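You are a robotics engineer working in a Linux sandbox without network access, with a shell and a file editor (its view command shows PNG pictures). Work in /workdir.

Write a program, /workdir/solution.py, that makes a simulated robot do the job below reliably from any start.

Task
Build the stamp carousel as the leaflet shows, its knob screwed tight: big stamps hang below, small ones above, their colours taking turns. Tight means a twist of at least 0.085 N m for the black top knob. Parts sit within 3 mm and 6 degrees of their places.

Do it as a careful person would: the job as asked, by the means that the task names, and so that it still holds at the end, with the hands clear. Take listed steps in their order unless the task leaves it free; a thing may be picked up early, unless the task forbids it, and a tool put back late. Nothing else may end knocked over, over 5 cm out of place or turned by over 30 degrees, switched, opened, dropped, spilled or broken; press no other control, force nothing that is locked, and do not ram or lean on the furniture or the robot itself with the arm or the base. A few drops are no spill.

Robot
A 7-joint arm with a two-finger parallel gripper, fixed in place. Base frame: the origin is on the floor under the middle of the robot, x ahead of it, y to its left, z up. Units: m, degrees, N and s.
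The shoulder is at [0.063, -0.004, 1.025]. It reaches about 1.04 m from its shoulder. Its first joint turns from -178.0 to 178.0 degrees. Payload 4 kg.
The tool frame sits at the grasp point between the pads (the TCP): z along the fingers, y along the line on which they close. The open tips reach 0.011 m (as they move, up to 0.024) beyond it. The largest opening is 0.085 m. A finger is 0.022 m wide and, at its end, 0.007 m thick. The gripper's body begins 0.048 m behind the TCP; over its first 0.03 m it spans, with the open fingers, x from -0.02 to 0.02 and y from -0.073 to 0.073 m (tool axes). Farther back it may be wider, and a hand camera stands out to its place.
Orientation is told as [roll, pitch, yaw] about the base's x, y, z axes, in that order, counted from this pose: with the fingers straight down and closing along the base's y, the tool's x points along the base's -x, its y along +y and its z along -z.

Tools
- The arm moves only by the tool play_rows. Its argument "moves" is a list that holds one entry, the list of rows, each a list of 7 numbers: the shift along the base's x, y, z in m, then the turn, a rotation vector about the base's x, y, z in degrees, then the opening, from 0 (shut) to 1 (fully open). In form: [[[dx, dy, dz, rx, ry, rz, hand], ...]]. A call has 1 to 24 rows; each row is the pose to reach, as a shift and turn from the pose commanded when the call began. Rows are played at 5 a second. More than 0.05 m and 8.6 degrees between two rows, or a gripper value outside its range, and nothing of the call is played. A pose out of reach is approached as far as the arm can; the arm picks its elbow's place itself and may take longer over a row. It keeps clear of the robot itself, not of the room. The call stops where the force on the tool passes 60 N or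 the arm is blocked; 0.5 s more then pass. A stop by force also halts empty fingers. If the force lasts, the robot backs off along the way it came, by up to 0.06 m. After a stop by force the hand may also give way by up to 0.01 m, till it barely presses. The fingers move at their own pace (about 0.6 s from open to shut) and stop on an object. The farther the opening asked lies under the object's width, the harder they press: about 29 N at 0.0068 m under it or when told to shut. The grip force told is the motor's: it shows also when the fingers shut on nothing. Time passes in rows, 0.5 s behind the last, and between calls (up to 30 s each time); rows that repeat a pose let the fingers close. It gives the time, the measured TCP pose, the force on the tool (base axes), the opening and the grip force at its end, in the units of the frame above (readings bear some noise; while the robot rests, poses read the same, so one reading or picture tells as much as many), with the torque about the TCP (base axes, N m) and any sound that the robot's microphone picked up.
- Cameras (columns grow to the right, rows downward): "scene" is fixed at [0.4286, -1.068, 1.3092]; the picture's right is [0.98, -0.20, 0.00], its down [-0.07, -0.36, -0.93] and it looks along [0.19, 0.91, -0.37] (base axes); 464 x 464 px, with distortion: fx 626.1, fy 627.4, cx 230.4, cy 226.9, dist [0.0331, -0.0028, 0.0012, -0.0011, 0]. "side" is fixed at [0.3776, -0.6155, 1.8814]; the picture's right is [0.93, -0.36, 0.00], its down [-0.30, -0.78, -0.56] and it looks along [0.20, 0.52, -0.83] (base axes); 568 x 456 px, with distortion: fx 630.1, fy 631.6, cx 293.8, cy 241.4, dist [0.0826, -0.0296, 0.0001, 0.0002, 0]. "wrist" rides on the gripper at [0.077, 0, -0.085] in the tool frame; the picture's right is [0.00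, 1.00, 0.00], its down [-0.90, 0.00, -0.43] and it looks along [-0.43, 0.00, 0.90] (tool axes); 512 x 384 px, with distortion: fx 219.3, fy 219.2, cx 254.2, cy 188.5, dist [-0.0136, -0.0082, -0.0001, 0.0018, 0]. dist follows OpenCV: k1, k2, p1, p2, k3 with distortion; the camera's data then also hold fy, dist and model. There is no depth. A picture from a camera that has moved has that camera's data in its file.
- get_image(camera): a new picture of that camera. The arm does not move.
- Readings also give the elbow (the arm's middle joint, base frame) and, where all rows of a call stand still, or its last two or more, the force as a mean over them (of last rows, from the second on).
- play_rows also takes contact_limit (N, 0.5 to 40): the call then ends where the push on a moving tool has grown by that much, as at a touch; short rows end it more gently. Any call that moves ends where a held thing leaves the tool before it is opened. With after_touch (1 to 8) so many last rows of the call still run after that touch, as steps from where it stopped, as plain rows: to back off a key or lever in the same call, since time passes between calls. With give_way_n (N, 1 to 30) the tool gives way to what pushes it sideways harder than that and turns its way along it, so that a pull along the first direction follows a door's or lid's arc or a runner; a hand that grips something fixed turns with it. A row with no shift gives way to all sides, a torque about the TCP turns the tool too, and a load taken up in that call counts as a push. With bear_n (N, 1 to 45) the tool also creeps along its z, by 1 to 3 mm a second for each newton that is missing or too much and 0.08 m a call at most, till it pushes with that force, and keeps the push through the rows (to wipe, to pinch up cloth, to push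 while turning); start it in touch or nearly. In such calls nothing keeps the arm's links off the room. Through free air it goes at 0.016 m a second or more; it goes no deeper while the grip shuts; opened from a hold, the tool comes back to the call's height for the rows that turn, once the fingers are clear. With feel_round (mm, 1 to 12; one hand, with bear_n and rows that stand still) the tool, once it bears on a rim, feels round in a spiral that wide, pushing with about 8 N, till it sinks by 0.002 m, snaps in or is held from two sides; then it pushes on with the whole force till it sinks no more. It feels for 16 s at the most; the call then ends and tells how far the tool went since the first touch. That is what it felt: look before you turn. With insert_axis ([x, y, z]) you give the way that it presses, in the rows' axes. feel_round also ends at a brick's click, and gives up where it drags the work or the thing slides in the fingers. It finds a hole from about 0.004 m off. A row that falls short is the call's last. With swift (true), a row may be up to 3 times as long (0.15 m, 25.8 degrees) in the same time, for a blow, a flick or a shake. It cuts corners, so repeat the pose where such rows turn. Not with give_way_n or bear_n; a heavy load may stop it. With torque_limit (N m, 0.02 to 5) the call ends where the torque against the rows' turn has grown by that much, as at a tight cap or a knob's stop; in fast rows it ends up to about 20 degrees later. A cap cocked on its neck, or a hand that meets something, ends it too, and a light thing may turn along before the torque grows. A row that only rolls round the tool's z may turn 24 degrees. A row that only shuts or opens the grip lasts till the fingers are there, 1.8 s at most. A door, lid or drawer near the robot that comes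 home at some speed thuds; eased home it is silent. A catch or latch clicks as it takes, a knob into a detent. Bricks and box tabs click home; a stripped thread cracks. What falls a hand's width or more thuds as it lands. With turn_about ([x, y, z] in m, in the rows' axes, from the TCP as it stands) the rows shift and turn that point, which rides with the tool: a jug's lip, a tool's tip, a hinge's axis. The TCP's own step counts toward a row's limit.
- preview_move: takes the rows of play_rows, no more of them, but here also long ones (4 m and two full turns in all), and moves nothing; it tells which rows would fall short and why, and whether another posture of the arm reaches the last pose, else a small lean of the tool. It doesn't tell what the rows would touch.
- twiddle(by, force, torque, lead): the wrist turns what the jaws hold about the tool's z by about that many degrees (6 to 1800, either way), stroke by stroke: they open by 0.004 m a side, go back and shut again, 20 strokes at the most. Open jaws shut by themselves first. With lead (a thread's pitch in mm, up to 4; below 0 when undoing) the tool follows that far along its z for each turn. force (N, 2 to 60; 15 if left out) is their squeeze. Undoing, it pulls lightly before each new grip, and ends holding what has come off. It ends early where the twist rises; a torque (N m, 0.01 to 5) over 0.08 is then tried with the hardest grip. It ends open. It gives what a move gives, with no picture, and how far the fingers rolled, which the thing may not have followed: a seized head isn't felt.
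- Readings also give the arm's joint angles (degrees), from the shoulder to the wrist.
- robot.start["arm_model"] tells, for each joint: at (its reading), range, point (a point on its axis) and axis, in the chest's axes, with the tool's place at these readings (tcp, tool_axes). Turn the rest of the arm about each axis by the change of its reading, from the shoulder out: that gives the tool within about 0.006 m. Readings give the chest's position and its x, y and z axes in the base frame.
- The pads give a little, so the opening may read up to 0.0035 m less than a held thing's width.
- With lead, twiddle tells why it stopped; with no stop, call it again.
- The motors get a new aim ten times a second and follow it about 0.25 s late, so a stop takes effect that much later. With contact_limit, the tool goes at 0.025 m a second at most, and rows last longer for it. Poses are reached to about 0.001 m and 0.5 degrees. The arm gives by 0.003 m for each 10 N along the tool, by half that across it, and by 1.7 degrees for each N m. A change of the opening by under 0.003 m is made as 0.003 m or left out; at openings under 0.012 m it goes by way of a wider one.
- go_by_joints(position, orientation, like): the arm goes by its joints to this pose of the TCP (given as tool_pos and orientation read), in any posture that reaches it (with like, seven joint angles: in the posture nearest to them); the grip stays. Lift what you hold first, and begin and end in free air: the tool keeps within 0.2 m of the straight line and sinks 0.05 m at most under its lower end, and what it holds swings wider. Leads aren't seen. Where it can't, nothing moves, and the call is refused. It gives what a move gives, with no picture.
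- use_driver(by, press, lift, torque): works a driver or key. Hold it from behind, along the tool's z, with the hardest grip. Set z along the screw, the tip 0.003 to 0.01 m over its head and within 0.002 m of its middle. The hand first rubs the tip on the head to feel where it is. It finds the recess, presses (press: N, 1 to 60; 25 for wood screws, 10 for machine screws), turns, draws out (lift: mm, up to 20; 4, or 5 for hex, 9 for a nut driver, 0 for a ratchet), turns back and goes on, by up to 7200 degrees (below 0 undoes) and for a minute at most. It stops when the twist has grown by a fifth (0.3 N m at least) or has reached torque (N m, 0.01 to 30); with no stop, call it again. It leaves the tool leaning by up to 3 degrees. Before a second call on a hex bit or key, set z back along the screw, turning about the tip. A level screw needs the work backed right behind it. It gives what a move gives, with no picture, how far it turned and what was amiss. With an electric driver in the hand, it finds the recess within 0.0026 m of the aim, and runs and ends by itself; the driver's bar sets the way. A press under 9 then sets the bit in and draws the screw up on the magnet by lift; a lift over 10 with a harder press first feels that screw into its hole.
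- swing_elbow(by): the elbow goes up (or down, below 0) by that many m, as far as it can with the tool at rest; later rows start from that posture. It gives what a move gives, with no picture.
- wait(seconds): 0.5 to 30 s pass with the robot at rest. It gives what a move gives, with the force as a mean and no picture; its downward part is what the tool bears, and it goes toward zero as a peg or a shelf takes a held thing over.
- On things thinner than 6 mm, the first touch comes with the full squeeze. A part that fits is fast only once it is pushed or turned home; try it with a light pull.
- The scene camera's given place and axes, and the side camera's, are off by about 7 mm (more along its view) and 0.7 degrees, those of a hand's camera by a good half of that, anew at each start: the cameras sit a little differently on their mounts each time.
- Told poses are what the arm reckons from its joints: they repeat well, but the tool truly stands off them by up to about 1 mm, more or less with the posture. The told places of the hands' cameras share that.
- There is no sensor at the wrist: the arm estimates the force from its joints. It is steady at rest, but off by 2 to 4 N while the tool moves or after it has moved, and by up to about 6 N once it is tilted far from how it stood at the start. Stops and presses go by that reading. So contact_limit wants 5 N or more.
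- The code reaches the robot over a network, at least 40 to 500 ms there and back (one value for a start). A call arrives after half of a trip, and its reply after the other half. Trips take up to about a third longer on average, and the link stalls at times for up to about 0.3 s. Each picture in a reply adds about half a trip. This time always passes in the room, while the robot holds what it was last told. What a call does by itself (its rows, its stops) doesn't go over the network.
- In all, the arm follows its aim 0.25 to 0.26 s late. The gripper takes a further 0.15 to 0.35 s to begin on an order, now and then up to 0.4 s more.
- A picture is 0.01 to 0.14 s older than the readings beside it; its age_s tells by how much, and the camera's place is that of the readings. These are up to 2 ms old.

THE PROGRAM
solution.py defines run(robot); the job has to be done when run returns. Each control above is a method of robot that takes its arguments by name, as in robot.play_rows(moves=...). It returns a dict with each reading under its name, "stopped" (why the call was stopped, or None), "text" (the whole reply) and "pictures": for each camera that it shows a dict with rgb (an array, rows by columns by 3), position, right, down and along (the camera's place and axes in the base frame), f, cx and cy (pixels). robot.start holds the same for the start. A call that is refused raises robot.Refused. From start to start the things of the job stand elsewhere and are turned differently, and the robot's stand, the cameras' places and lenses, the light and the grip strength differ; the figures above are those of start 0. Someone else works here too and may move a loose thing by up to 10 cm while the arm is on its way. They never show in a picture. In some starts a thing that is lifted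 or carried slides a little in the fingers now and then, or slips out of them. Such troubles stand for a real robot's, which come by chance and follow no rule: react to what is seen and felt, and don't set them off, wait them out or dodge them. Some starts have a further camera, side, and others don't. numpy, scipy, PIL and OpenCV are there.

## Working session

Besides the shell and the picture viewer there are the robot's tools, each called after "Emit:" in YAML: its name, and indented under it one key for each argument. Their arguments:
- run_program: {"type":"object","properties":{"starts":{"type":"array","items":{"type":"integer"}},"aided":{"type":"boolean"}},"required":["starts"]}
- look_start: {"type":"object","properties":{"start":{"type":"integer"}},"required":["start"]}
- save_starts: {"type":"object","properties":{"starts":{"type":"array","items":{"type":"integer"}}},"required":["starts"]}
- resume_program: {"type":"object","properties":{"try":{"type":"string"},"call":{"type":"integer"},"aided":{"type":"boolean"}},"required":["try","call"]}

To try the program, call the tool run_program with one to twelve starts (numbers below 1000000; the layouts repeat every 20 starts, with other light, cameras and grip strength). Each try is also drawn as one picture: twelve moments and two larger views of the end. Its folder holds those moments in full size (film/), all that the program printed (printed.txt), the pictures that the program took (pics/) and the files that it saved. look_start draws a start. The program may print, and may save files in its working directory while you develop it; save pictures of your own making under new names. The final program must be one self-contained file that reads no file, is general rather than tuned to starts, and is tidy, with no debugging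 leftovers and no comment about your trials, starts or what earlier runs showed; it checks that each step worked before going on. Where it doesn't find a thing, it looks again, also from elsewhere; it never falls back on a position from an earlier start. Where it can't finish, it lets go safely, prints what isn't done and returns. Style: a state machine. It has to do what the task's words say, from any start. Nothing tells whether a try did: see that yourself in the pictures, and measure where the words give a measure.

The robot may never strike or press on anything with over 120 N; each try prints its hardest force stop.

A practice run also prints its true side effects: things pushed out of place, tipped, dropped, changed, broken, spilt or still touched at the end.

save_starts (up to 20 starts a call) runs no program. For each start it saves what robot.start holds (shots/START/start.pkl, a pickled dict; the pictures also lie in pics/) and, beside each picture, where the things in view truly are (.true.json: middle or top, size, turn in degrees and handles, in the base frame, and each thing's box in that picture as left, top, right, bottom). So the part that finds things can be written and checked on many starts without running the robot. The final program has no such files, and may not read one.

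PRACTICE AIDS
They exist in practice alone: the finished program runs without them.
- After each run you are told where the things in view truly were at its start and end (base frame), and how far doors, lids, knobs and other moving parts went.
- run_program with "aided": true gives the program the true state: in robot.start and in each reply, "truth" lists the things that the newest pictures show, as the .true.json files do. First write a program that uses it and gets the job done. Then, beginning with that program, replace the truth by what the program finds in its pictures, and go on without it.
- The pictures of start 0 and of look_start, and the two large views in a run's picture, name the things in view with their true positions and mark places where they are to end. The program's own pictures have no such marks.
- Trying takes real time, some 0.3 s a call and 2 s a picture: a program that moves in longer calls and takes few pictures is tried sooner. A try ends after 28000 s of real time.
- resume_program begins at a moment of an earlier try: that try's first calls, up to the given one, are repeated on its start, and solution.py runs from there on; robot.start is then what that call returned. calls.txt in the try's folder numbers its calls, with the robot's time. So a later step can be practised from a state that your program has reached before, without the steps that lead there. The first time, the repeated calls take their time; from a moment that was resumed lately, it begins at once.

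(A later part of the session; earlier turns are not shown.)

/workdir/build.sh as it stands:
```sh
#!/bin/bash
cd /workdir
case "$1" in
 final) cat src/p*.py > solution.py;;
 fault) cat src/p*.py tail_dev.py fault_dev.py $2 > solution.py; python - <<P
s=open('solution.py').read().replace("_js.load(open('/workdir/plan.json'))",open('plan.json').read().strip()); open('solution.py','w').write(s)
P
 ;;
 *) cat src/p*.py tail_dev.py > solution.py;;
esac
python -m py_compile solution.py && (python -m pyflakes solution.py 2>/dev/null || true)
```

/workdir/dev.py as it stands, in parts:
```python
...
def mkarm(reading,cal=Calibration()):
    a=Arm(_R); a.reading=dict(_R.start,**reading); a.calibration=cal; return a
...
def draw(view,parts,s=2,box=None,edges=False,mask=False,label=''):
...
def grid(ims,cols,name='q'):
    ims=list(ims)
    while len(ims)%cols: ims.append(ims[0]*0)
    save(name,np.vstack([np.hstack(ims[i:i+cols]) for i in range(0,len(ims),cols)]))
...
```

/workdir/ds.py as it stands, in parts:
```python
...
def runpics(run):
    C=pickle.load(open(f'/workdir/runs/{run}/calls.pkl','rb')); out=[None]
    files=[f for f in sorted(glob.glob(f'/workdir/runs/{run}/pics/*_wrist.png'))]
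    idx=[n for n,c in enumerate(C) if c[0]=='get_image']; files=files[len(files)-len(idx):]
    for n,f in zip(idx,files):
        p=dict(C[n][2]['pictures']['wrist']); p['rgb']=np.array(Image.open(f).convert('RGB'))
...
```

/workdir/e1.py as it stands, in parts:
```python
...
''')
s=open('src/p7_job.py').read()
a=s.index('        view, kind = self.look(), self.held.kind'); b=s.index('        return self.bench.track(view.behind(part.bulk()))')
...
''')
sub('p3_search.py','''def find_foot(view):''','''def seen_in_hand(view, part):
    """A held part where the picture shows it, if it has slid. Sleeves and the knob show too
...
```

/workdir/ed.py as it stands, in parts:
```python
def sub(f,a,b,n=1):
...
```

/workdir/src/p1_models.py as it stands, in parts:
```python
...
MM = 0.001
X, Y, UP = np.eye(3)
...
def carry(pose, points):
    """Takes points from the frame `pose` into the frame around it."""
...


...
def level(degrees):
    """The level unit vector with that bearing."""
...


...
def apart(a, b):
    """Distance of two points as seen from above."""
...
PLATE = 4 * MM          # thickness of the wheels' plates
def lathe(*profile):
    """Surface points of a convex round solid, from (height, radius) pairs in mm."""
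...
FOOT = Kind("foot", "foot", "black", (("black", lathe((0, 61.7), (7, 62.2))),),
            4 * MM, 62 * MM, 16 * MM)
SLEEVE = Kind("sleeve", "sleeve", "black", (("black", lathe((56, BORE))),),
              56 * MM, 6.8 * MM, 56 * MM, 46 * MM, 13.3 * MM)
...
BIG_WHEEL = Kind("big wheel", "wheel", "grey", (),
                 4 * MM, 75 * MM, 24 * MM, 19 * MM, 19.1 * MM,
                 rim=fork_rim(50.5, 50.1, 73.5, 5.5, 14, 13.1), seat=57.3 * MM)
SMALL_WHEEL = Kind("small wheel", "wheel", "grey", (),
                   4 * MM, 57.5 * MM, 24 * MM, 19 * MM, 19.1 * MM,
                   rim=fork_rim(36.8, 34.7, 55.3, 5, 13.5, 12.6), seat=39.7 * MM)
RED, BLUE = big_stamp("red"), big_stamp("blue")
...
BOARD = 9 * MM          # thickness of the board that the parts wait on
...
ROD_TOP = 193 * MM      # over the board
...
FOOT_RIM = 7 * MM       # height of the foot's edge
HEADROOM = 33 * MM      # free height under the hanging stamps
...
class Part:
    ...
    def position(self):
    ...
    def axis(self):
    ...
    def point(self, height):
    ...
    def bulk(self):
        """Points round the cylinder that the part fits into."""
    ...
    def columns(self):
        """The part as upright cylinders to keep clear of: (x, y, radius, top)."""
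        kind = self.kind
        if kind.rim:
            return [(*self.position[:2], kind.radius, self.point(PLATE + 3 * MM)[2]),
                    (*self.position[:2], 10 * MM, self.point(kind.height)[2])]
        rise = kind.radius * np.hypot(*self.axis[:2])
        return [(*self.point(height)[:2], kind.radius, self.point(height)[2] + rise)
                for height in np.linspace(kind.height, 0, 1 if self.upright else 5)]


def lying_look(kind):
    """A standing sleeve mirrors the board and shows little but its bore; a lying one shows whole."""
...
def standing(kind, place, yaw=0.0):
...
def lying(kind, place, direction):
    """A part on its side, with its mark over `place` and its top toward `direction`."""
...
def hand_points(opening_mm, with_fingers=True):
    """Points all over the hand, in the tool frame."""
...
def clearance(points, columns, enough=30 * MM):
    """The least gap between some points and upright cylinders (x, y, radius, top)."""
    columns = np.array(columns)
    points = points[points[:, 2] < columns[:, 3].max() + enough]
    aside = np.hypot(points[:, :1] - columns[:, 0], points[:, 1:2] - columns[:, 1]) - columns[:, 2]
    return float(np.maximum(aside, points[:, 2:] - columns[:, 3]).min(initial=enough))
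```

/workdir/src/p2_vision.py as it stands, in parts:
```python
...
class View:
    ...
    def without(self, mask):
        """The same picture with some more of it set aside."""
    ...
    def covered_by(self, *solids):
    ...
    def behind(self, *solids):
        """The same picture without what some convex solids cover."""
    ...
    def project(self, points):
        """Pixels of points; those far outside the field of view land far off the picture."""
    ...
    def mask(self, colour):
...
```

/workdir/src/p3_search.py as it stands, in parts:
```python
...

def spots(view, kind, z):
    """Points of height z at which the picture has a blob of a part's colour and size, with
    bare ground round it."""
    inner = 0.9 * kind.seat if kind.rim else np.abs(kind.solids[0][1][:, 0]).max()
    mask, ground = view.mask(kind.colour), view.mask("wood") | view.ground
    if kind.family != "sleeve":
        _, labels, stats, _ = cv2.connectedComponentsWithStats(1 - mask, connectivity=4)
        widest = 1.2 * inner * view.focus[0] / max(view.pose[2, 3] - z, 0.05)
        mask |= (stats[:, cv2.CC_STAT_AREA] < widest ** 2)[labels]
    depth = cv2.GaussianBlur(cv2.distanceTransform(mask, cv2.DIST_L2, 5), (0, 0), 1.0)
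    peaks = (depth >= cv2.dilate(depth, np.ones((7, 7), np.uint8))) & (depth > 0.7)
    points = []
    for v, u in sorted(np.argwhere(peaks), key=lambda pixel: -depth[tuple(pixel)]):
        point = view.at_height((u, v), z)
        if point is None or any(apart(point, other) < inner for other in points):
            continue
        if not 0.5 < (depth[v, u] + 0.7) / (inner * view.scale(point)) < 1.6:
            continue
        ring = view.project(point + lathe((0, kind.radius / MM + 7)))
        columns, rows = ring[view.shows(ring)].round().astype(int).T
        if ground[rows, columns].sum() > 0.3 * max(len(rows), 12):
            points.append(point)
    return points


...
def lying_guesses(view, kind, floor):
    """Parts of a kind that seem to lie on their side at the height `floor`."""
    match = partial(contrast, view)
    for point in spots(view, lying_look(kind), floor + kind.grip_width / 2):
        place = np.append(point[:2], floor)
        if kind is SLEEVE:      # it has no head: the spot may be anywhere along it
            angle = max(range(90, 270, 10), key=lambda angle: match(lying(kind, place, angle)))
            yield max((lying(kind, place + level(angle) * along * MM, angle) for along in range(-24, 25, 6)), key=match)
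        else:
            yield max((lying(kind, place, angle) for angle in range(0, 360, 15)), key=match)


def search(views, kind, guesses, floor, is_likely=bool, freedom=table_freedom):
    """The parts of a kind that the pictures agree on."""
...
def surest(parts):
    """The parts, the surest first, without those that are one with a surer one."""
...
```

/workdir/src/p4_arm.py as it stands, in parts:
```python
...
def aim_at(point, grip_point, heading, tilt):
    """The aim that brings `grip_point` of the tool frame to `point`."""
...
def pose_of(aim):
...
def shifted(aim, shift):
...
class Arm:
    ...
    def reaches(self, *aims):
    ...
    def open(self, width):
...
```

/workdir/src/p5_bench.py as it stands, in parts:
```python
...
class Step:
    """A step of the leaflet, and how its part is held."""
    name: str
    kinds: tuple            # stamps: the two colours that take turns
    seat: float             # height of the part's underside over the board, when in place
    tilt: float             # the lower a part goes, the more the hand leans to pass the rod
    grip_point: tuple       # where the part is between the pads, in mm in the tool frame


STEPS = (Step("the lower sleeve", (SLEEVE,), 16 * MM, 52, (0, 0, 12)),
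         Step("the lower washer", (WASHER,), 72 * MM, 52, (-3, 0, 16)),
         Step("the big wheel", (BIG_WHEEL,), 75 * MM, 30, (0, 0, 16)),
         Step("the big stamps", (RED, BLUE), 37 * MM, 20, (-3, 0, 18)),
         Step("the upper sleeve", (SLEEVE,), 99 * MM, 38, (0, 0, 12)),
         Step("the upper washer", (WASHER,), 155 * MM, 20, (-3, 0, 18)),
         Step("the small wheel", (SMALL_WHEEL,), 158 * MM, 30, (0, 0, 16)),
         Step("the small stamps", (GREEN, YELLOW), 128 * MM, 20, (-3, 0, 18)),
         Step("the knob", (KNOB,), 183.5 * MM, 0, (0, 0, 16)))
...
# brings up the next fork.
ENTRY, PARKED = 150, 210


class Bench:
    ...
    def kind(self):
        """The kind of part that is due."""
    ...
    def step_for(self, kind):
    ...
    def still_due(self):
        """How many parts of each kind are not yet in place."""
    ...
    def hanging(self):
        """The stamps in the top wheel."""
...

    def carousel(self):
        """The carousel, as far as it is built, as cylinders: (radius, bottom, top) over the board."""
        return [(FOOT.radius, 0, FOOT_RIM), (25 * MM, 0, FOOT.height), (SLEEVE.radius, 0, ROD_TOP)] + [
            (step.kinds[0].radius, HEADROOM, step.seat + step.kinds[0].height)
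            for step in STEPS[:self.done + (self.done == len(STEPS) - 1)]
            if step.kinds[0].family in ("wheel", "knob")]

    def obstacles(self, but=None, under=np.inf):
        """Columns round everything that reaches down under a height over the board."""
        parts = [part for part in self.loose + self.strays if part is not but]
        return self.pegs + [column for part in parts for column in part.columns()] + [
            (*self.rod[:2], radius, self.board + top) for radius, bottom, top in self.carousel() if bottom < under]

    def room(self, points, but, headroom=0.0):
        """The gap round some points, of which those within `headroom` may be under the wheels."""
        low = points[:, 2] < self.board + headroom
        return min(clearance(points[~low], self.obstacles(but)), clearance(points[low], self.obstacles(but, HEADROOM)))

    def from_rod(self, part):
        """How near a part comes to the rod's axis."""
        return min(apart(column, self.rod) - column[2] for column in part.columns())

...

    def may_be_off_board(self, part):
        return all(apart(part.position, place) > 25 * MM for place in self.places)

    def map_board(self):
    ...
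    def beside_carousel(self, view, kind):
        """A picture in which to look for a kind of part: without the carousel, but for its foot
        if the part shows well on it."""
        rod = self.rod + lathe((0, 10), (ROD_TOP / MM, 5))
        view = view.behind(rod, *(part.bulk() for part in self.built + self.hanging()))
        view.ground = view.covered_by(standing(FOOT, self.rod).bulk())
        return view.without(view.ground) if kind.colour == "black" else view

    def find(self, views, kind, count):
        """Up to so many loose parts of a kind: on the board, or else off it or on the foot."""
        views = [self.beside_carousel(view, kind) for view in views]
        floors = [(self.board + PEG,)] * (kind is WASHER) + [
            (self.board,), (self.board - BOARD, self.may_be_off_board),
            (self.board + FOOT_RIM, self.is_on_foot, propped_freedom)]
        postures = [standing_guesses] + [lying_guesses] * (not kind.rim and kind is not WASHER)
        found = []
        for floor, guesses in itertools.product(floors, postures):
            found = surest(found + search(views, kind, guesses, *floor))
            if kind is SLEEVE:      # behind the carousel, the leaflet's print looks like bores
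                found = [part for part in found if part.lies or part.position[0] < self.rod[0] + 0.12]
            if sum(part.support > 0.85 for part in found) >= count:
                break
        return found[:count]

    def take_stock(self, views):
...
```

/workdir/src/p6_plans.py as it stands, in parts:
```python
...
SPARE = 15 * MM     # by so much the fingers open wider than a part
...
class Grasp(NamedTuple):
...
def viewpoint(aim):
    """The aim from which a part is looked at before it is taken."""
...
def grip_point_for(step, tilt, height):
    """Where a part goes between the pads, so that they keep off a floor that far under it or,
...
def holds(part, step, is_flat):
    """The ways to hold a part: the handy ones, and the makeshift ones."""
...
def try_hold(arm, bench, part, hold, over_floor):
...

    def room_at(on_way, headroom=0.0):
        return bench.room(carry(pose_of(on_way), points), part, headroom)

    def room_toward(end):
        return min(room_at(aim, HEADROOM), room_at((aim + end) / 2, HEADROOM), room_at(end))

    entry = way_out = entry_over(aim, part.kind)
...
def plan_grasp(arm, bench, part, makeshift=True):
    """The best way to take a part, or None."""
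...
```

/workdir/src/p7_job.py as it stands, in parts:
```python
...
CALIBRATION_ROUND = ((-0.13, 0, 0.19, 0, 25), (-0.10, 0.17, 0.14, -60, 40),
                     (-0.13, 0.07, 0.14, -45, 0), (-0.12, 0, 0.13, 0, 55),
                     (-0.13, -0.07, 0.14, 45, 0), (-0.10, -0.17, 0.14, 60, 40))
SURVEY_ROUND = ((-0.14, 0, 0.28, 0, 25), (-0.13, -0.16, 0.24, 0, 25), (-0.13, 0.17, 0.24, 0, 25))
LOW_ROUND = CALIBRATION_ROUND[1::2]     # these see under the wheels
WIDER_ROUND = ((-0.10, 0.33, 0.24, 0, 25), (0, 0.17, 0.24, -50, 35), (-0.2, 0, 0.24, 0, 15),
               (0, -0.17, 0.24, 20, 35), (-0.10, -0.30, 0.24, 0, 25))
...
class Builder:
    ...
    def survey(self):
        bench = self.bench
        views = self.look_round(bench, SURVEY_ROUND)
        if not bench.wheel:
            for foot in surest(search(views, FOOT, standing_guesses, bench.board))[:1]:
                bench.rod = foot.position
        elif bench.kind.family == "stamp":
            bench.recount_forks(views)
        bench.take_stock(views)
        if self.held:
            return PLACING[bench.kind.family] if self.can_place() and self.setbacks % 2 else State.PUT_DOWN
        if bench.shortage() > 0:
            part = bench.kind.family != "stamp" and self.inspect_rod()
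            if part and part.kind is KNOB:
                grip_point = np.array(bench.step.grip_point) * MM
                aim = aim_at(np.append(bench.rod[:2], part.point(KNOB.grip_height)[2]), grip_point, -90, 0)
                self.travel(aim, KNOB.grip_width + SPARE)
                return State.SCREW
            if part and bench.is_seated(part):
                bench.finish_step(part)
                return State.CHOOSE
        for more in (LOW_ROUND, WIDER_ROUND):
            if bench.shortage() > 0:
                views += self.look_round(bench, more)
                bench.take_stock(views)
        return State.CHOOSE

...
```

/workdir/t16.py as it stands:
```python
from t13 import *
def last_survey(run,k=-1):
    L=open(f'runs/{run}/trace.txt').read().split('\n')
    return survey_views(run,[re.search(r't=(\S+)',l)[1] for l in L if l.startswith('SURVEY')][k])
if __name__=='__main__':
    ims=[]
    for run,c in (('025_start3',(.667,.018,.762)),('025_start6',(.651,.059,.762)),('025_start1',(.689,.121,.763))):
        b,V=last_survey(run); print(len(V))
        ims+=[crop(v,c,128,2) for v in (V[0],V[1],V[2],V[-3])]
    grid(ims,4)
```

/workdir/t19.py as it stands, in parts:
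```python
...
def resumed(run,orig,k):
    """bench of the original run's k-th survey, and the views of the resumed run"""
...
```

View /workdir/v/q.png

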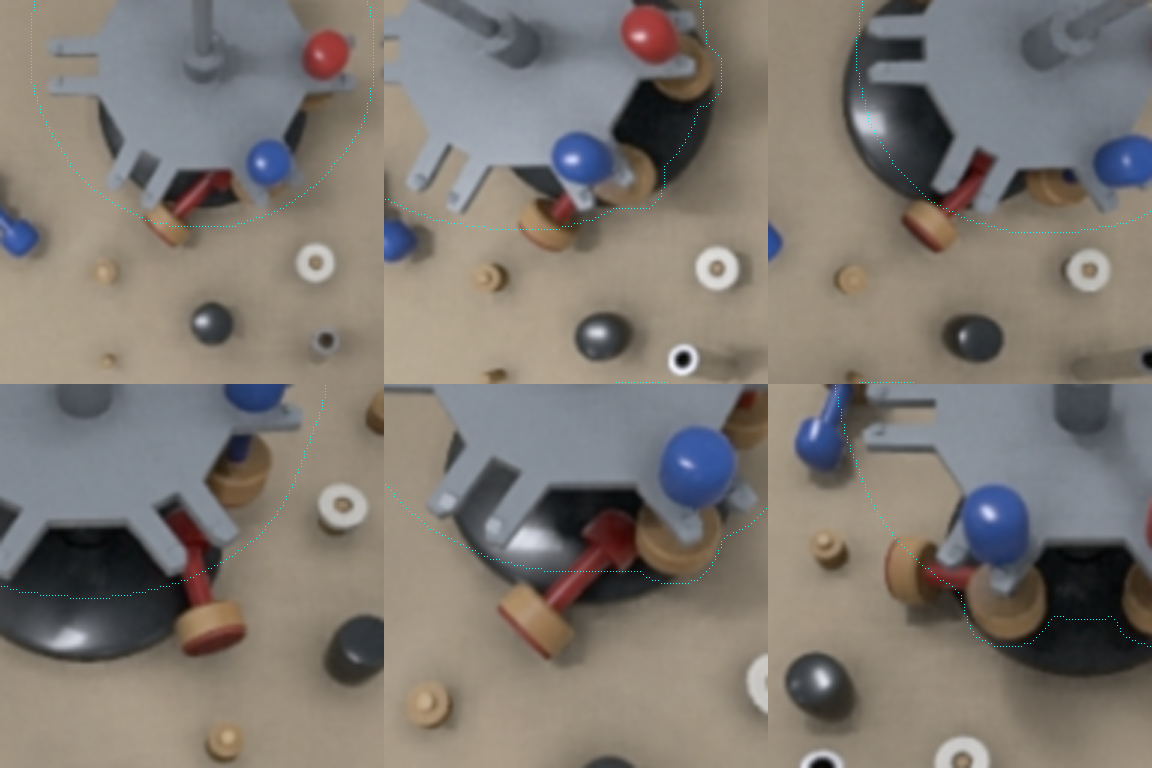

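```bash
cd /workdir && cat > e2.py <<'E'
from ed import sub
sub('p5_bench.py','''        """A picture in which to look for a kind of part: without the carousel, but for its foot
        if the part shows well on it."""
        rod = self.rod + lathe((0, 10), (ROD_TOP / MM, 5))
        view = view.behind(rod, *(part.bulk() for part in self.built + self.hanging()))
        view.ground = view.covered_by(standing(FOOT, self.rod).bulk())
        return view.without(view.ground) if kind.colour == "black" else view
''','''        """A picture in which to look for a kind of part: without the carousel, but for what
        shows of its foot if the part stands out from it."""
        parts = self.built + self.hanging()
        wheels = view.covered_by(*(part.bulk() for part in parts if part.kind.rim))
        view = view.behind(self.rod + lathe((0, 10), (ROD_TOP / MM, 5)),
                           *(part.bulk() for part in parts if not part.kind.rim))
        view.ground = view.covered_by(standing(FOOT, self.rod).bulk())
        return view.without(wheels | view.ground if kind.colour == "black" else
                            wheels & view.mask("grey") if kind.family == "stamp" else wheels)
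''')
sub('p7_job.py','''LOW_ROUND = CALIBRATION_ROUND[1::2]     # these see under the wheels
''','')
sub('p7_job.py','for more in (LOW_ROUND, WIDER_ROUND):','for more in (CALIBRATION_ROUND, WIDER_ROUND):       # the first sees under the wheels')
E
python e2.py; cat > t20.py <<'E'
from t19 import *
b,V=resumed('026_start3','025_start3',4)
V=V[3:9]
t=time.time(); b.take_stock(V); print('stock %.1fs'%(time.time()-t),len(b.loose),sum(b.still_due().values()))
arm=mkarm(runpics('025_start3')[1][1],b.cal)
for p in b.loose:
    g=plan_grasp(arm,b,p); print('  ',p.kind.name,(p.point(p.kind.height/2)*1000).round(),np.round(p.axis,2),'sup %.2f'%p.support,g and (round(g.merit*1000,1),g.hold.use.name,np.round(g.hold[1:5],3).tolist(),((g.entry-g.aim)[:3]*1000).round(),((g.way_out-g.aim)[:3]*1000).round()))
c=(.667,.018,.762); ims=[]
for v in V:
    w=b.beside_carousel(v,RED); u=v.project(np.array(c)); box=(int(np.clip(u[0]-64,0,384)),int(np.clip(u[1]-64,0,256)),128,128)
    print(spots(w,RED,b.board+FOOT_RIM+.01))
    ims.append(draw(w,[p for p in b.loose if p.kind is RED],3,box,mask=True))
grid(ims,3)
E
python t20.py
```

```text
stock 3.3s 11 12
   big blue stamp [657. 134. 756.] [-0.72 -0.69 -0.07] sup 0.94 (2.7, 'TURN_UP', [0.05, 0.02, 44.086, 55.0], array([ 0.,  0., 22.]), array([ 0.,  0., 22.]))
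   sleeve [825. 472. 773.] [0. 0. 1.] sup 0.92 (np.float64(8.8), 'PLACE', [0.046, 0.013, 15.0, 38.0], array([ 0.,  0., 24.]), array([ 0.,  0., 24.]))
   washer [629. -52. 755.] [0. 0. 1.] sup 1.00 (np.float64(8.1), 'PLACE', [0.002, 0.021, 0.0, 20.0], array([ 0.,  0., 20.]), array([ 0.,  0., 20.]))
   small wheel [ 755. -151.  757.] [0. 0. 1.] sup 0.92 (np.float64(9.0), 'PLACE', [0.019, 0.019, 0.0, 30.0], array([ 0.,  0., 20.]), array([ 0.,  0., 20.]))
   small green stamp [ 631. -118.  769.] [0. 0. 1.] sup 1.00 (np.float64(9.0), 'PLACE', [0.042, 0.017, 0.0, 20.0], array([ 0.,  0., 20.]), array([ 0.,  0., 20.]))
   small green stamp [ 634. -181.  769.] [0. 0. 1.] sup 0.99 (np.float64(9.0), 'PLACE', [0.042, 0.017, 0.0, 20.0], array([ 0.,  0., 20.]), array([ 0.,  0., 20.]))
   small green stamp [ 578. -244.  769.] [0. 0. 1.] sup 0.98 (np.float64(9.0), 'PLACE', [0.042, 0.017, 0.0, 20.0], array([ 0.,  0., 20.]), array([ 0.,  0., 20.]))
   small yellow stamp [ 576. -183.  769.] [0. 0. 1.] sup 0.99 (np.float64(9.0), 'PLACE', [0.042, 0.017, 0.0, 20.0], array([ 0.,  0., 20.]), array([ 0.,  0., 20.]))
   small yellow stamp [ 636. -242.  769.] [0. 0. 1.] sup 0.99 (np.float64(9.0), 'PLACE', [0.042, 0.017, 0.0, 20.0], array([ 0.,  0., 20.]), array([ 0.,  0., 20.]))
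   small yellow stamp [ 573. -120.  769.] [0. 0. 1.] sup 0.96 (np.float64(9.0), 'PLACE', [0.042, 0.017, 0.0, 20.0], array([ 0.,  0., 20.]), array([ 0.,  0., 20.]))
   knob [593.   8. 755.] [0. 0. 1.] sup 0.98 (np.float64(9.0), 'PLACE', [0.013, 0.026, 0.0, 0.0], array([ 0.,  0., 22.]), array([ 0.,  0., 22.]))
[array([0.66, 0.02, 0.76])]
[array([0.66, 0.03, 0.76])]
[]
[]
[]
[]
```

View /workdir/v/q.png

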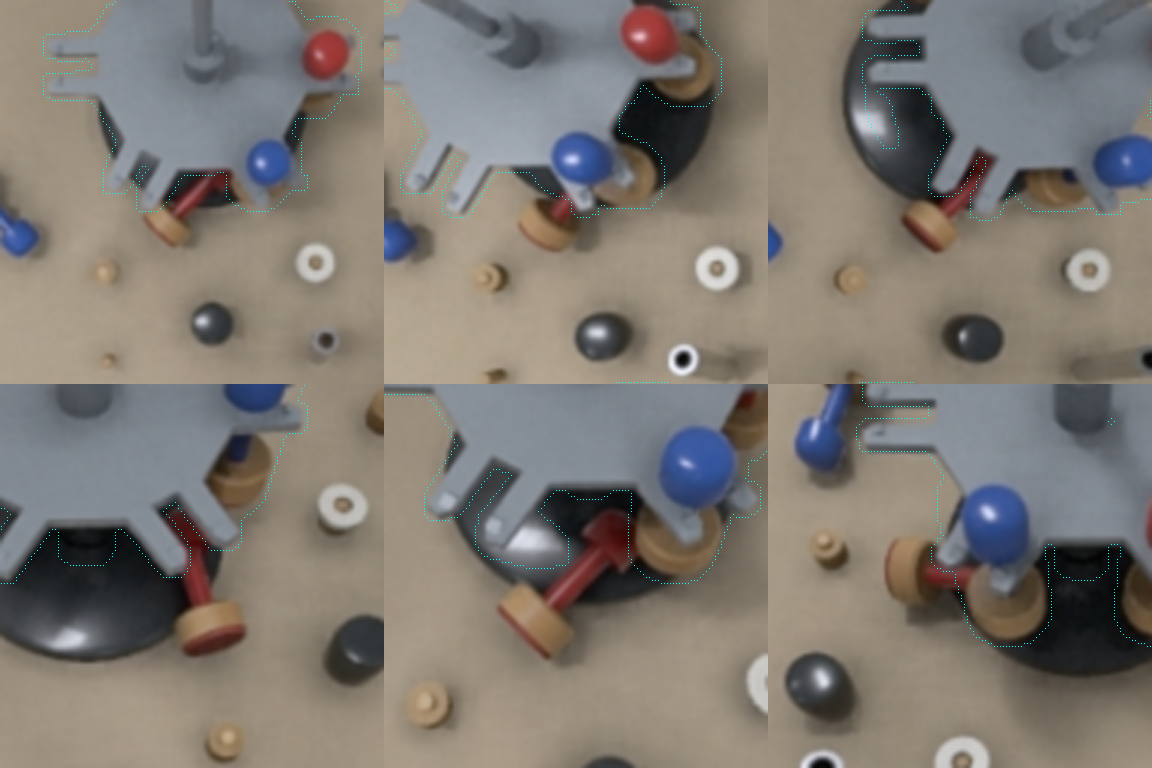

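```bash
cd /workdir && cat > e2.py <<'E'
from ed import sub
sub('p3_search.py','''def spots(view, kind, z):
    """Points of height z at which the picture has a blob of a part's colour and size, with
    bare ground round it."""''','''def spots(view, kind, z, least=0.5):
    """Points of height z at which the picture has a blob of a part's colour and at least a
    share of its size, with bare ground round it."""''')
sub('p3_search.py','if not 0.5 < (depth','if not least < (depth')
sub('p3_search.py','''    match = partial(contrast, view)
    for point in spots(view, lying_look(kind), floor + kind.grip_width / 2):
        place = np.append(point[:2], floor)
        if kind is SLEEVE:      # it has no head: the spot may be anywhere along it
            angle = max(range(90, 270, 10), key=lambda angle: match(lying(kind, place, angle)))
            yield max((lying(kind, place + level(angle) * along * MM, angle) for along in range(-24, 25, 6)), key=match)
        else:
            yield max((lying(kind, place, angle) for angle in range(0, 360, 15)), key=match)
''','''    match, is_stamp = partial(contrast, view), kind.family == "stamp"
    for point in spots(view, lying_look(kind), floor + kind.grip_width / 2, 0.35 if is_stamp else 0.5):
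        place = np.append(point[:2], floor)
        if kind is SLEEVE:      # the spot may be anywhere along it
            angles = [max(range(90, 270, 10), key=lambda angle: match(lying(kind, place, angle)))]
            ways = range(-24, 25, 6)
        else:                   # of a stamp, it may be on the neck
            angles, ways = range(0, 360, 15), range(0, 31 if is_stamp else 1, 6)
        yield max((lying(kind, place + level(angle) * way * MM, angle) for angle in angles for way in ways), key=match)
''')
sub('p5_bench.py','''    def may_be_off_board(self, part):
        return all(apart(part.position, place) > 25 * MM for place in self.places)
''','''    def from_board(self, part):
        """How far a part is from where the board surely is."""
        return min((apart(part.position, place) for place in self.places), default=0.0)
''')
sub('p5_bench.py','''            (self.board,), (self.board - BOARD, self.may_be_off_board),
''','''            (self.board,), (self.board - BOARD, lambda part: self.from_board(part) > 25 * MM),
''')
sub('p5_bench.py','''            found = surest(found + search(views, kind, guesses, *floor))
''','''            found = surest(found + [part for part in search(views, kind, guesses, *floor)
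                                    if self.from_board(part) < STRAY])
''')
sub('p5_bench.py','''ENTRY, PARKED = 150, 210
''','''ENTRY, PARKED = 150, 210
STRAY = 150 * MM        # farther from the board, things belong to the room
''')
E
python e2.py; python t20.py
```

```text
stock 9.8s 12 12
   big red stamp [667.  18. 763.] [ 0.72 -0.69 -0.05] sup 0.70 None
   big blue stamp [657. 134. 756.] [-0.72 -0.69 -0.07] sup 0.94 (-12.7, 'SHIFT', [0.029, 0.058, -45.914, 0.0], array([ 0.,  0., 22.]), array([ 0.,  0., 22.]))
   sleeve [588. -50. 773.] [0. 0. 1.] sup 0.60 (np.float64(9.0), 'PLACE', [0.046, 0.013, 0.0, 38.0], array([ 0.,  0., 24.]), array([ 0.,  0., 24.]))
   washer [629. -52. 755.] [0. 0. 1.] sup 1.00 (np.float64(6.5), 'PLACE', [0.002, 0.021, 0.0, 20.0], array([ 0.,  0., 20.]), array([ 0.,  0., 20.]))
   small wheel [ 755. -151.  757.] [0. 0. 1.] sup 0.92 (np.float64(9.0), 'PLACE', [0.019, 0.019, 0.0, 30.0], array([ 0.,  0., 20.]), array([ 0.,  0., 20.]))
   small green stamp [ 631. -118.  769.] [0. 0. 1.] sup 1.00 (np.float64(9.0), 'PLACE', [0.042, 0.017, 0.0, 20.0], array([ 0.,  0., 20.]), array([ 0.,  0., 20.]))
   small green stamp [ 634. -181.  769.] [0. 0. 1.] sup 0.99 (np.float64(9.0), 'PLACE', [0.042, 0.017, 0.0, 20.0], array([ 0.,  0., 20.]), array([ 0.,  0., 20.]))
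   small green stamp [ 578. -244.  769.] [0. 0. 1.] sup 0.98 (np.float64(9.0), 'PLACE', [0.042, 0.017, 0.0, 20.0], array([ 0.,  0., 20.]), array([ 0.,  0., 20.]))
   small yellow stamp [ 576. -183.  769.] [0. 0. 1.] sup 0.99 (np.float64(9.0), 'PLACE', [0.042, 0.017, 0.0, 20.0], array([ 0.,  0., 20.]), array([ 0.,  0., 20.]))
   small yellow stamp [ 636. -242.  769.] [0. 0. 1.] sup 0.99 (np.float64(9.0), 'PLACE', [0.042, 0.017, 0.0, 20.0], array([ 0.,  0., 20.]), array([ 0.,  0., 20.]))
   small yellow stamp [ 573. -120.  769.] [0. 0. 1.] sup 0.96 (np.float64(9.0), 'PLACE', [0.042, 0.017, 0.0, 20.0], array([ 0.,  0., 20.]), array([ 0.,  0., 20.]))
   knob [593.   8. 755.] [0. 0. 1.] sup 0.98 (np.float64(8.6), 'PLACE', [0.013, 0.026, 30.0, 0.0], array([ 0.,  0., 22.]), array([ 0.,  0., 22.]))
[array([0.66, 0.02, 0.76])]
[array([0.66, 0.03, 0.76])]
[]
[]
[]
[]
```

View /workdir/v/q.png

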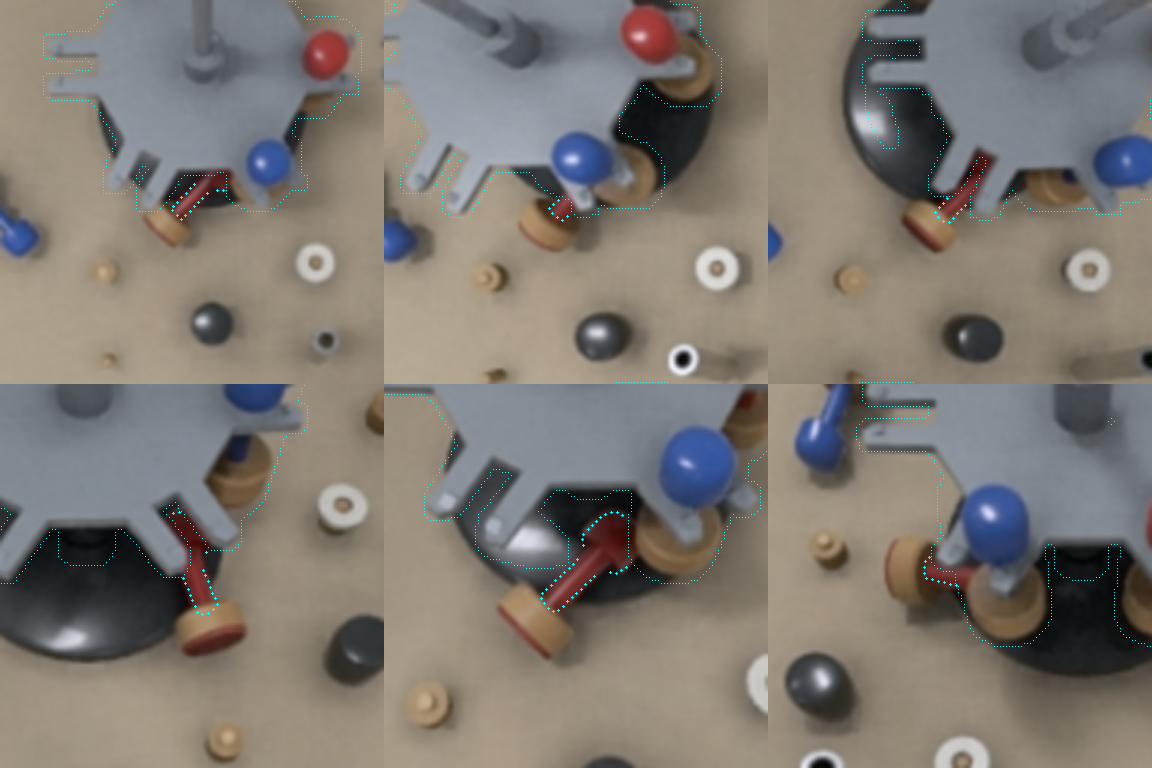

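```bash
cd /workdir && cat >> t20.py <<'E'
p=[p for p in b.loose if p.kind is RED][0]
kind=p.kind; over=kind.grip_width/2
res=[]
for rank in holds(p,b.step_for(kind),False):
  for h in rank:
    gp=grip_point_for(b.step_for(kind),h.tilt,over); aim=aim_at(p.point(h.height),gp,h.heading,h.tilt)
    ok=arm.reaches(aim,viewpoint(aim),shifted(aim,.08*UP))
    pts=carry(pose_of(aim),hand_points(round((h.width+SPARE)/MM)))
    low=pts[:,2]<b.board+HEADROOM
    worst=min([(clearance(pts[~low],[c]),np.round(np.array(c)*1000).tolist()) for c in b.obstacles(p)]+[(clearance(pts[low],[c]),np.round(np.array(c)*1000).tolist()) for c in b.obstacles(p,HEADROOM)])
    res.append((round(worst[0]*1000,1),ok,round(h.height*1000),round(h.width*1000),round(h.heading),h.tilt,worst[1]))
for r in sorted(res,reverse=True)[:14]: print(r)
E
python t20.py | tail -14
```

```text
(-8.0, True, 6, 27, -29, 30, [723.0, 14.0, 75.0, 844.0])
(-8.5, True, 6, 27, -29, 45, [723.0, 14.0, 75.0, 844.0])
(-10.9, True, 6, 27, -29, 60, [723.0, 14.0, 75.0, 844.0])
(-13.8, True, 6, 27, -29, 15, [723.0, 14.0, 75.0, 844.0])
(-14.7, True, 6, 27, -44, 30, [723.0, 14.0, 75.0, 844.0])
(-15.1, True, 6, 27, -44, 45, [723.0, 14.0, 75.0, 844.0])
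(-17.4, True, 6, 27, -44, 60, [723.0, 14.0, 75.0, 844.0])
(-18.2, True, 6, 27, 151, 0, [723.0, 14.0, 75.0, 844.0])
(-21.0, True, 6, 27, -44, 15, [723.0, 14.0, 75.0, 844.0])
(-21.6, True, 6, 27, -59, 45, [723.0, 14.0, 75.0, 844.0])
(-21.7, True, 6, 27, -59, 30, [723.0, 14.0, 75.0, 844.0])
(-24.0, True, 6, 27, -59, 60, [723.0, 14.0, 75.0, 844.0])
(-24.2, True, 6, 27, -29, 0, [723.0, 14.0, 75.0, 844.0])
(-25.1, True, 6, 27, 136, 0, [723.0, 14.0, 75.0, 844.0])
```

```bash
cd /workdir && grep -n "columns()\|clearance(\|obstacles(\|HEADROOM\|\.room(\|pegs" src/*.py
```

```text
src/p1_models.py:148:PEG = 9 * MM            # the washers wait on pegs of this height
src/p1_models.py:152:HEADROOM = 33 * MM      # free height under the hanging stamps
src/p1_models.py:310:def clearance(points, columns, enough=30 * MM):
src/p5_bench.py:45:        self.pegs = []              # columns: the pins that sleeves and washers wait on
src/p5_bench.py:87:            (step.kinds[0].radius, HEADROOM, step.seat + step.kinds[0].height)
src/p5_bench.py:91:    def obstacles(self, but=None, under=np.inf):
src/p5_bench.py:94:        return self.pegs + [column for part in parts for column in part.columns()] + [
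src/p5_bench.py:100:        return min(clearance(points[~low], self.obstacles(but)), clearance(points[low], self.obstacles(but, HEADROOM)))
src/p5_bench.py:104:        return min(apart(column, self.rod) - column[2] for column in part.columns())
src/p5_bench.py:119:        """Notes the board's bearing, its pegs and its extent, from how the parts are laid out."""
src/p5_bench.py:122:        self.pegs = [(*part.position[:2], 5 * MM, self.board + 15 * MM)
src/p5_bench.py:172:        due = [column for part in self.loose if part.kind is self.kind for column in part.columns()]
src/p5_bench.py:173:        gaps = {part: clearance(part.bulk() * (1, 1, 0), due, 40 * MM)
src/p6_plans.py:83:        return bench.room(carry(pose_of(on_way), points), part, headroom)
src/p6_plans.py:86:        return min(room_at(aim, HEADROOM), room_at((aim + end) / 2, HEADROOM), room_at(end))
src/p6_plans.py:132:    points, obstacles = hand_points(round((hold.width + SPARE) / MM)), bench.obstacles()
src/p6_plans.py:137:    places = sorted(bench.places, key=lambda place: -min(clearance(place[None], obstacles, 0.2), enough))
src/p6_plans.py:145:            room = min(clearance(carry(pose_of(aim), points), obstacles),
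src/p6_plans.py:146:                       min(clearance(np.array([[x, y, bench.board]]), obstacles, 0.2) - radius
src/p6_plans.py:147:                           for x, y, radius, _ in part.columns()))
src/p7_job.py:114:        obstacles = bench.obstacles()
src/p7_job.py:119:                    and clearance(points, obstacles) > ROOMY)
```

```bash
cd /workdir && cat > e2.py <<'E'
from ed import sub
sub('p1_models.py','''HEADROOM = 33 * MM      # free height under the hanging stamps
''','''

class Column(NamedTuple):
    """An upright cylinder to keep clear of."""
    x: float
    y: float
    radius: float
    top: float
    bottom: float = 0.0
''')
sub('p1_models.py','''        """The part as upright cylinders to keep clear of: (x, y, radius, top)."""
        kind = self.kind
        if kind.rim:
            return [(*self.position[:2], kind.radius, self.point(PLATE + 3 * MM)[2]),
                    (*self.position[:2], 10 * MM, self.point(kind.height)[2])]
        rise = kind.radius * np.hypot(*self.axis[:2])
        return [(*self.point(height)[:2], kind.radius, self.point(height)[2] + rise)
''','''        kind = self.kind
        if kind.rim:
            return [Column(*self.position[:2], kind.radius, self.point(PLATE + 3 * MM)[2]),
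                    Column(*self.position[:2], 10 * MM, self.point(kind.height)[2])]
        rise = kind.radius * np.hypot(*self.axis[:2])
        return [Column(*self.point(height)[:2], kind.radius, self.point(height)[2] + rise)
''')
sub('p1_models.py','''    """The least gap between some points and upright cylinders (x, y, radius, top)."""
    columns = np.array(columns)
    points = points[points[:, 2] < columns[:, 3].max() + enough]
    aside = np.hypot(points[:, :1] - columns[:, 0], points[:, 1:2] - columns[:, 1]) - columns[:, 2]
    return float(np.maximum(aside, points[:, 2:] - columns[:, 3]).min(initial=enough))
''','''    """The least gap between some points and columns."""
    axis_x, axis_y, radius, top, bottom = np.array(columns).T
    x, y, z = points[points[:, 2] < top.max() + enough].T[:, :, None]
    aside = np.hypot(x - axis_x, y - axis_y) - radius
    return float(np.maximum(aside, np.maximum(z - top, bottom - z)).min(initial=enough))
''')
sub('p5_bench.py','''    grip_point: tuple       # where the part is between the pads, in mm in the tool frame
''','''    grip_point: tuple       # where the part is between the pads, in mm in the tool frame
    out: float = 0.0        # how far from the rod its middle is, when in place
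''')
sub('p5_bench.py','37 * MM, 20, (-3, 0, 18))','37 * MM, 20, (-3, 0, 18), BIG_WHEEL.seat)')
sub('p5_bench.py','128 * MM, 20, (-3, 0, 18))','128 * MM, 20, (-3, 0, 18), SMALL_WHEEL.seat)')
s=open('src/p5_bench.py').read()
a=s.index('    def carousel(self):'); b=s.index('    def from_rod(self')
s=s[:a]+'''    def carousel(self):
        """Columns round the carousel, as far as it is built."""
        rings = [(FOOT.radius, FOOT_RIM, 0), (25 * MM, FOOT.height, 0), (SLEEVE.radius, ROD_TOP, 0)]
        rings += [(step.out + step.kinds[0].radius, step.seat + step.kinds[0].height, step.seat - 4 * MM)
                  for step in STEPS[:self.done + (self.done == len(STEPS) - 1)]]
        return [Column(*self.rod[:2], radius, self.board + top, self.board + bottom)
                for radius, top, bottom in rings] + [
            stamp.columns()[0]._replace(bottom=stamp.position[2] - 3 * MM) for stamp in self.hanging()]

    def obstacles(self, but=None, beneath=False):
        """Columns round everything; these leave the room beneath the wheels only if asked."""
        parts = [part for part in self.loose + self.strays if part is not but]
        return self.pegs + [column for part in parts for column in part.columns()] + [
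            column if beneath else column._replace(bottom=0.0) for column in self.carousel()]

'''+s[b:]
open('src/p5_bench.py','w').write(s)
sub('p5_bench.py','apart(column, self.rod) - column[2] for','apart(column, self.rod) - column.radius for')
sub('p5_bench.py','self.pegs = [(*part','self.pegs = [Column(*part')
sub('p6_plans.py','''    def room_at(on_way, headroom=0.0):
        return bench.room(carry(pose_of(on_way), points), part, headroom)

    def room_toward(end):
        return min(room_at(aim, HEADROOM), room_at((aim + end) / 2, HEADROOM), room_at(end))
''','''    def room_at(on_way, beneath=False):
        return clearance(carry(pose_of(on_way), points), bench.obstacles(part, beneath))

    def room_toward(end):
        return min(room_at(end), *(room_at(on_way, True) for on_way in np.linspace(aim, end, 4)))
''')
sub('p6_plans.py','for x, y, radius, _ in part.columns()','for x, y, radius, *_ in part.columns()')
E
python e2.py; python - <<'E'
s=open('/workdir/t20.py').read()
s=s.replace("""    low=pts[:,2]<b.board+HEADROOM
""","").replace("[(clearance(pts[~low],[c]),np.round(np.array(c)*1000).tolist()) for c in b.obstacles(p)]+[(clearance(pts[low],[c]),np.round(np.array(c)*1000).tolist()) for c in b.obstacles(p,HEADROOM)]","[(clearance(pts,[c]),np.round(np.array(c)*1000).tolist()) for c in b.obstacles(p,True)]")
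open('/workdir/t20.py','w').write(s)
E
python t20.py | cut -c1-200 | sed -n '1,3p;20,40p'
```

```text
stock 10.4s 12 12
   big red stamp [667.  18. 763.] [ 0.72 -0.69 -0.05] sup 0.70 (-25.8, 'SHIFT', [0.006, 0.027, -59.054, 60.0], array([-21.,  34.,  15.]), array([-65.,   5.,  15.]))
   big blue stamp [657. 134. 756.] [-0.72 -0.69 -0.07] sup 0.94 (-12.7, 'SHIFT', [0.029, 0.058, -45.914, 0.0], array([ 0.,  0., 22.]), array([ 0.,  0., 22.]))
(8.9, True, 6, 27, -29, 45, [723.0, 14.0, 62.0, 752.0, 745.0])
(4.6, True, 6, 27, -44, 45, [723.0, 14.0, 75.0, 844.0, 816.0])
(4.4, True, 6, 27, -44, 60, [723.0, 14.0, 62.0, 752.0, 745.0])
(4.4, True, 6, 27, -59, 60, [723.0, 14.0, 62.0, 752.0, 745.0])
(4.1, True, 6, 27, -29, 60, [593.0, 8.0, 13.0, 766.0, 0.0])
(3.2, True, 6, 27, -29, 30, [723.0, 14.0, 75.0, 844.0, 816.0])
(0.2, True, 6, 27, -59, 45, [723.0, 14.0, 75.0, 844.0, 816.0])
(-2.1, True, 6, 27, -44, 30, [723.0, 14.0, 75.0, 844.0, 816.0])
(-4.5, True, 50, 20, -44, 60, [723.0, 14.0, 75.0, 844.0, 816.0])
(-5.5, True, 29, 58, 61, 60, [723.0, 14.0, 75.0, 844.0, 816.0])
(-6.3, True, 50, 20, -29, 60, [674.0, -16.0, 14.0, 839.0, 778.0])
(-6.5, True, 29, 58, 46, 60, [588.0, -50.0, 7.0, 801.0, 0.0])
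(-7.1, True, 6, 27, -59, 30, [723.0, 14.0, 75.0, 844.0, 816.0])
(-7.7, True, 50, 20, -59, 60, [723.0, 14.0, 75.0, 844.0, 816.0])
```

```bash
cd /workdir; python mkresume.py 025_start3 4 2
```

```text
resume 025_start3 call 254 t 401.6 [[2, 1, None, None, 2, 1]]
['254 401.6 s play_rows\n']
```

Emit:
resume_program:
  try: "025_start3"
  call: 254
  aided: true

```text
start 3: the program crashed; ended at 402 s after 0 calls; force stops 0; side effects: none; picture: runs/027_start3/film.png
truly, at the start (base frame, m): carousel foot middle [0.723, 0.013, 0.841], turned -88.0 degrees; steel sleeve middle [0.571, 0.069, 0.772], turned -88.0 degrees; white washer middle [0.624, 0.072, 0.754], turned -88.0 degrees; big stamp wheel middle [0.733, 0.189, 0.756], turned -88.0 degrees; big red stamp middle [0.621, 0.137, 0.773], turned -88.0 degrees; big blue stamp middle [0.563, 0.135, 0.773], turned -88.0 degrees; big red stamp middle [0.619, 0.199, 0.773], turned -88.0 degrees; big blue stamp middle [0.561, 0.197, 0.773], turned -88.0 degrees; big red stamp middle [0.558, 0.259, 0.773], turned -88.0 degrees; big blue stamp middle [0.616, 0.261, 0.773], turned -88.0 degrees; steel sleeve middle [0.576, -0.054, 0.772], turned -88.0 degrees; white washer middle [0.629, -0.052, 0.754], turned -88.0 degrees; small stamp wheel middle [0.754, -0.151, 0.756], turned -88.0 degrees; small green stamp middle [0.631, -0.118, 0.768], turned -88.0 degrees; small yellow stamp middle [0.573, -0.121, 0.768], turned -88.0 degrees; small green stamp middle [0.634, -0.18, 0.768], turned -88.0 degrees
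truly, at the end (base frame, m): carousel foot middle [0.723, 0.013, 0.841], turned -88.0 degrees; steel sleeve middle [0.724, 0.014, 0.788], turned -119.0 degrees; big stamp wheel middle [0.723, 0.013, 0.831], turned 151.0 degrees; big red stamp middle [0.772, 0.044, 0.81], turned 90.0 degrees; big blue stamp middle [0.658, 0.134, 0.756], turned -38.0 degrees; big red stamp middle [0.667, 0.018, 0.762], turned -15.0 degrees; big blue stamp middle [0.773, -0.013, 0.808], turned 30.0 degrees; big red stamp middle [0.725, -0.044, 0.809], turned -30.0 degrees; big blue stamp middle [0.673, -0.017, 0.81], turned -89.0 degrees; steel sleeve middle [0.581, -0.052, 0.776], turned -80.0 degrees; white washer middle [0.629, -0.052, 0.754], turned -88.0 degrees; small stamp wheel middle [0.754, -0.151, 0.756], turned -88.0 degrees; small green stamp middle [0.631, -0.118, 0.768], turned -88.0 degrees; small yellow stamp middle [0.573, -0.121, 0.768], turned -88.0 degrees; small green stamp middle [0.634, -0.18, 0.768], turned -88.0 degrees; small yellow stamp middle [0.576, -0.183, 0.768], turned -88.0 degrees
45j+omZkZe7ymv5V/ZWYS1Oc/lHSUYmgsaC9LAIWUaDGHlFKUKEsBSwOFlGhdiUMYIIXrcRT45j/YHoXrFP6Yv5V/ZWYS1Oc/lHSUYmgsaC9LAIWUaDGHlFKUKEsBSwOFlGhdiUMYIIXrcRT45j+AKVyPzgxyv5V/ZWYS1Oc/lHSUYmgsaC9LAIWUaDGHlFKUKEsBSwOFlGhdiUMYIIXrcRT45j9AFK5HW++PP5V/ZWYS1Oc/lHSUYmgsaC9LAIWUaDGHlFKUKEsBSwOFlGhdiUMYIIXrcRT45j9Ij8J1RzmiP5V/ZWYS1Oc/lHSUYmgsaC9LAIWUaDGHlFKUKEsBSwOFlGhdiUMYIIXrcRT45j+AmZkZuHasP5V/ZWYS1Oc/lHSUYmgsaC9LAIWUaDGHlFKUKEsBSwOFlGhdiUMYIIXrcRT45j/gUbheFFqzP5V/ZWYS1Oc/lHSUYmgsaC9LAIWUaDGHlFKUKEsBSwOFlGhdiUMYIIXrcRT45j8A16OwzHi4P5V/ZWYS1Oc/lHSUYmgsaC9LAIWUaDGHlFKUKEsBSwOFlGhdiUMYIIXrcRT45j8cXI8ChZe9P5V/ZWYS1Oc/lHSUYmgsaC9LAIWUaDGHlFKUKEsBSwOFlGhdiUMYIIXrcRT45j+ccD2qHlvBP5V/ZWYS1Oc/lHSUYmgsaC9LAIWUaDGHlFKUKEsBSwOFlGhdiUMYIIXrcRT45j8sMzPTeurDP5V/ZWYS1Oc/lHSUYmgsaC9LAIWUaDGHlFKUKEsBSwOFlGhdiUMYIIXrcRT45j+89Sj81nnGP5V/ZWYS1Oc/lHSUYmgsaC9LAIWUaDGHlFKUKEsBSwOFlGhdiUMYIIXrcRT45j9KuB4lMwnJP5V/ZWYS1Oc/lHSUYmgsaC9LAIWUaDGHlFKUKEsBSwOFlGhdiUMYxPUofOub5z/E9Si8RwvFv5V/ZWYS1Oc/lHSUYmgsaC9LAIWUaDGHlFKUKEsBSwOFlGhdiUMYxPUofOub5z81MzOT63vCv5V/ZWYS1Oc/lHSUYmgsaC9LAIWUaDGHlFKUKEsBSwOFlGhdiUMYxPUofOub5z9M4XrUHtm/v5V/ZWYS1Oc/lHSUYmgsaC9LAIWUaDGHlFKUKEsBSwOFlGhdiUMYxPUofOub5z8uXI+CZrq6v5V/ZWYS1Oc/lHSUYmgsaC9LAIWUaDGHlFKUKEsBSwOFlGhdiUMYxPUofOub5z8Q16Mwrpu1v5V/ZWYS1Oc/lHSUYmgsaC9LAIWUaDGHlFKUKEsBSwO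FlGhdiUMYxPUofOub5z/yUbje9Xywv5V/ZWYS1Oc/lHSUYmgsaC9LAIWUaDGHlFKUKEsBSwOFlGhdiUMYxPUofOub5z+omZkZe7ymv5V/ZWYS1Oc/lHSUYmgsaC9LAIWUaDGHlFKUKEsBSwOFlGhdiUMYxPUofOub5z/YHoXrFP6Yv5V/ZWYS1Oc/lHSUYmgsaC9LAIWUaDGHlFKUKEsBSwOFlGhdiUMYxPUofOub5z+AKVyPzgxyv5V/ZWYS1Oc/lHSUYmgsaC9LAIWUaDGHlFKUKEsBSwOFlGhdiUMYxPUofOub5z9AFK5HW++PP5V/ZWYS1Oc/lHSUYmgsaC9LAIWUaDGHlFKUKEsBSwOFlGhdiUMYxPUofOub5z9Ij8J1RzmiP5V/ZWYS1Oc/lHSUYmgsaC9LAIWUaDGHlFKUKEsBSwOFlGhdiUMYxPUofOub5z+AmZkZuHasP5V/ZWYS1Oc/lHSUYmgsaC9LAIWUaDGHlFKUKEsBSwOFlGhdiUMYxPUofOub5z/gUbheFFqzP5V/ZWYS1Oc/lHSUYmgsaC9LAIWUaDGHlFKUKEsBSwOFlGhdiUMYxPUofOub5z8A16OwzHi4P5V/ZWYS1Oc/lHSUYmgsaC9LAIWUaDGHlFKUKEsBSwOFlGhdiUMYxPUofOub5z8cXI8ChZe9P5V/ZWYS1Oc/lHSUYmgsaC9LAIWUaDGHlFKUKEsBSwOFlGhdiUMYxPUofOub5z+ccD2qHlvBP5V/ZWYS1Oc/lHSUYmgsaC9LAIWUaDGHlFKUKEsBSwOFlGhdiUMYxPUofOub5z8sMzPTeurDP5V/ZWYS1Oc/lHSUYmgsaC9LAIWUaDGHlFKUKEsBSwOFlGhdiUMYxPUofOub5z+89Sj81nnGP5V/ZWYS1Oc/lHSUYmWMBndoZWVsc5RdlChLAmgsaC9LAIWUaDGHlFKUKEsBSwRLBIaUaF2JQ4Cd2Wu4+QDsP2FmWanR8N4/QFpqbhuVlT94Xx/5ICHnP+0cTyEt496/5hNwJBsB7D9ZP0JHkeOhv0zOLFpFNo0/VxqckJcXor+RGkp/1OSUP+M2HGot+e8/Uu/jI4836j8AAAAAAAAAAAAAAAAAAAAAAAAAAAAAAAAAAAAAAADwP5R0lGJdlChLAksBTk5LAksBZUsFdJRhdS4='))
ModuleNotFoundError: No module named 'dev'
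```

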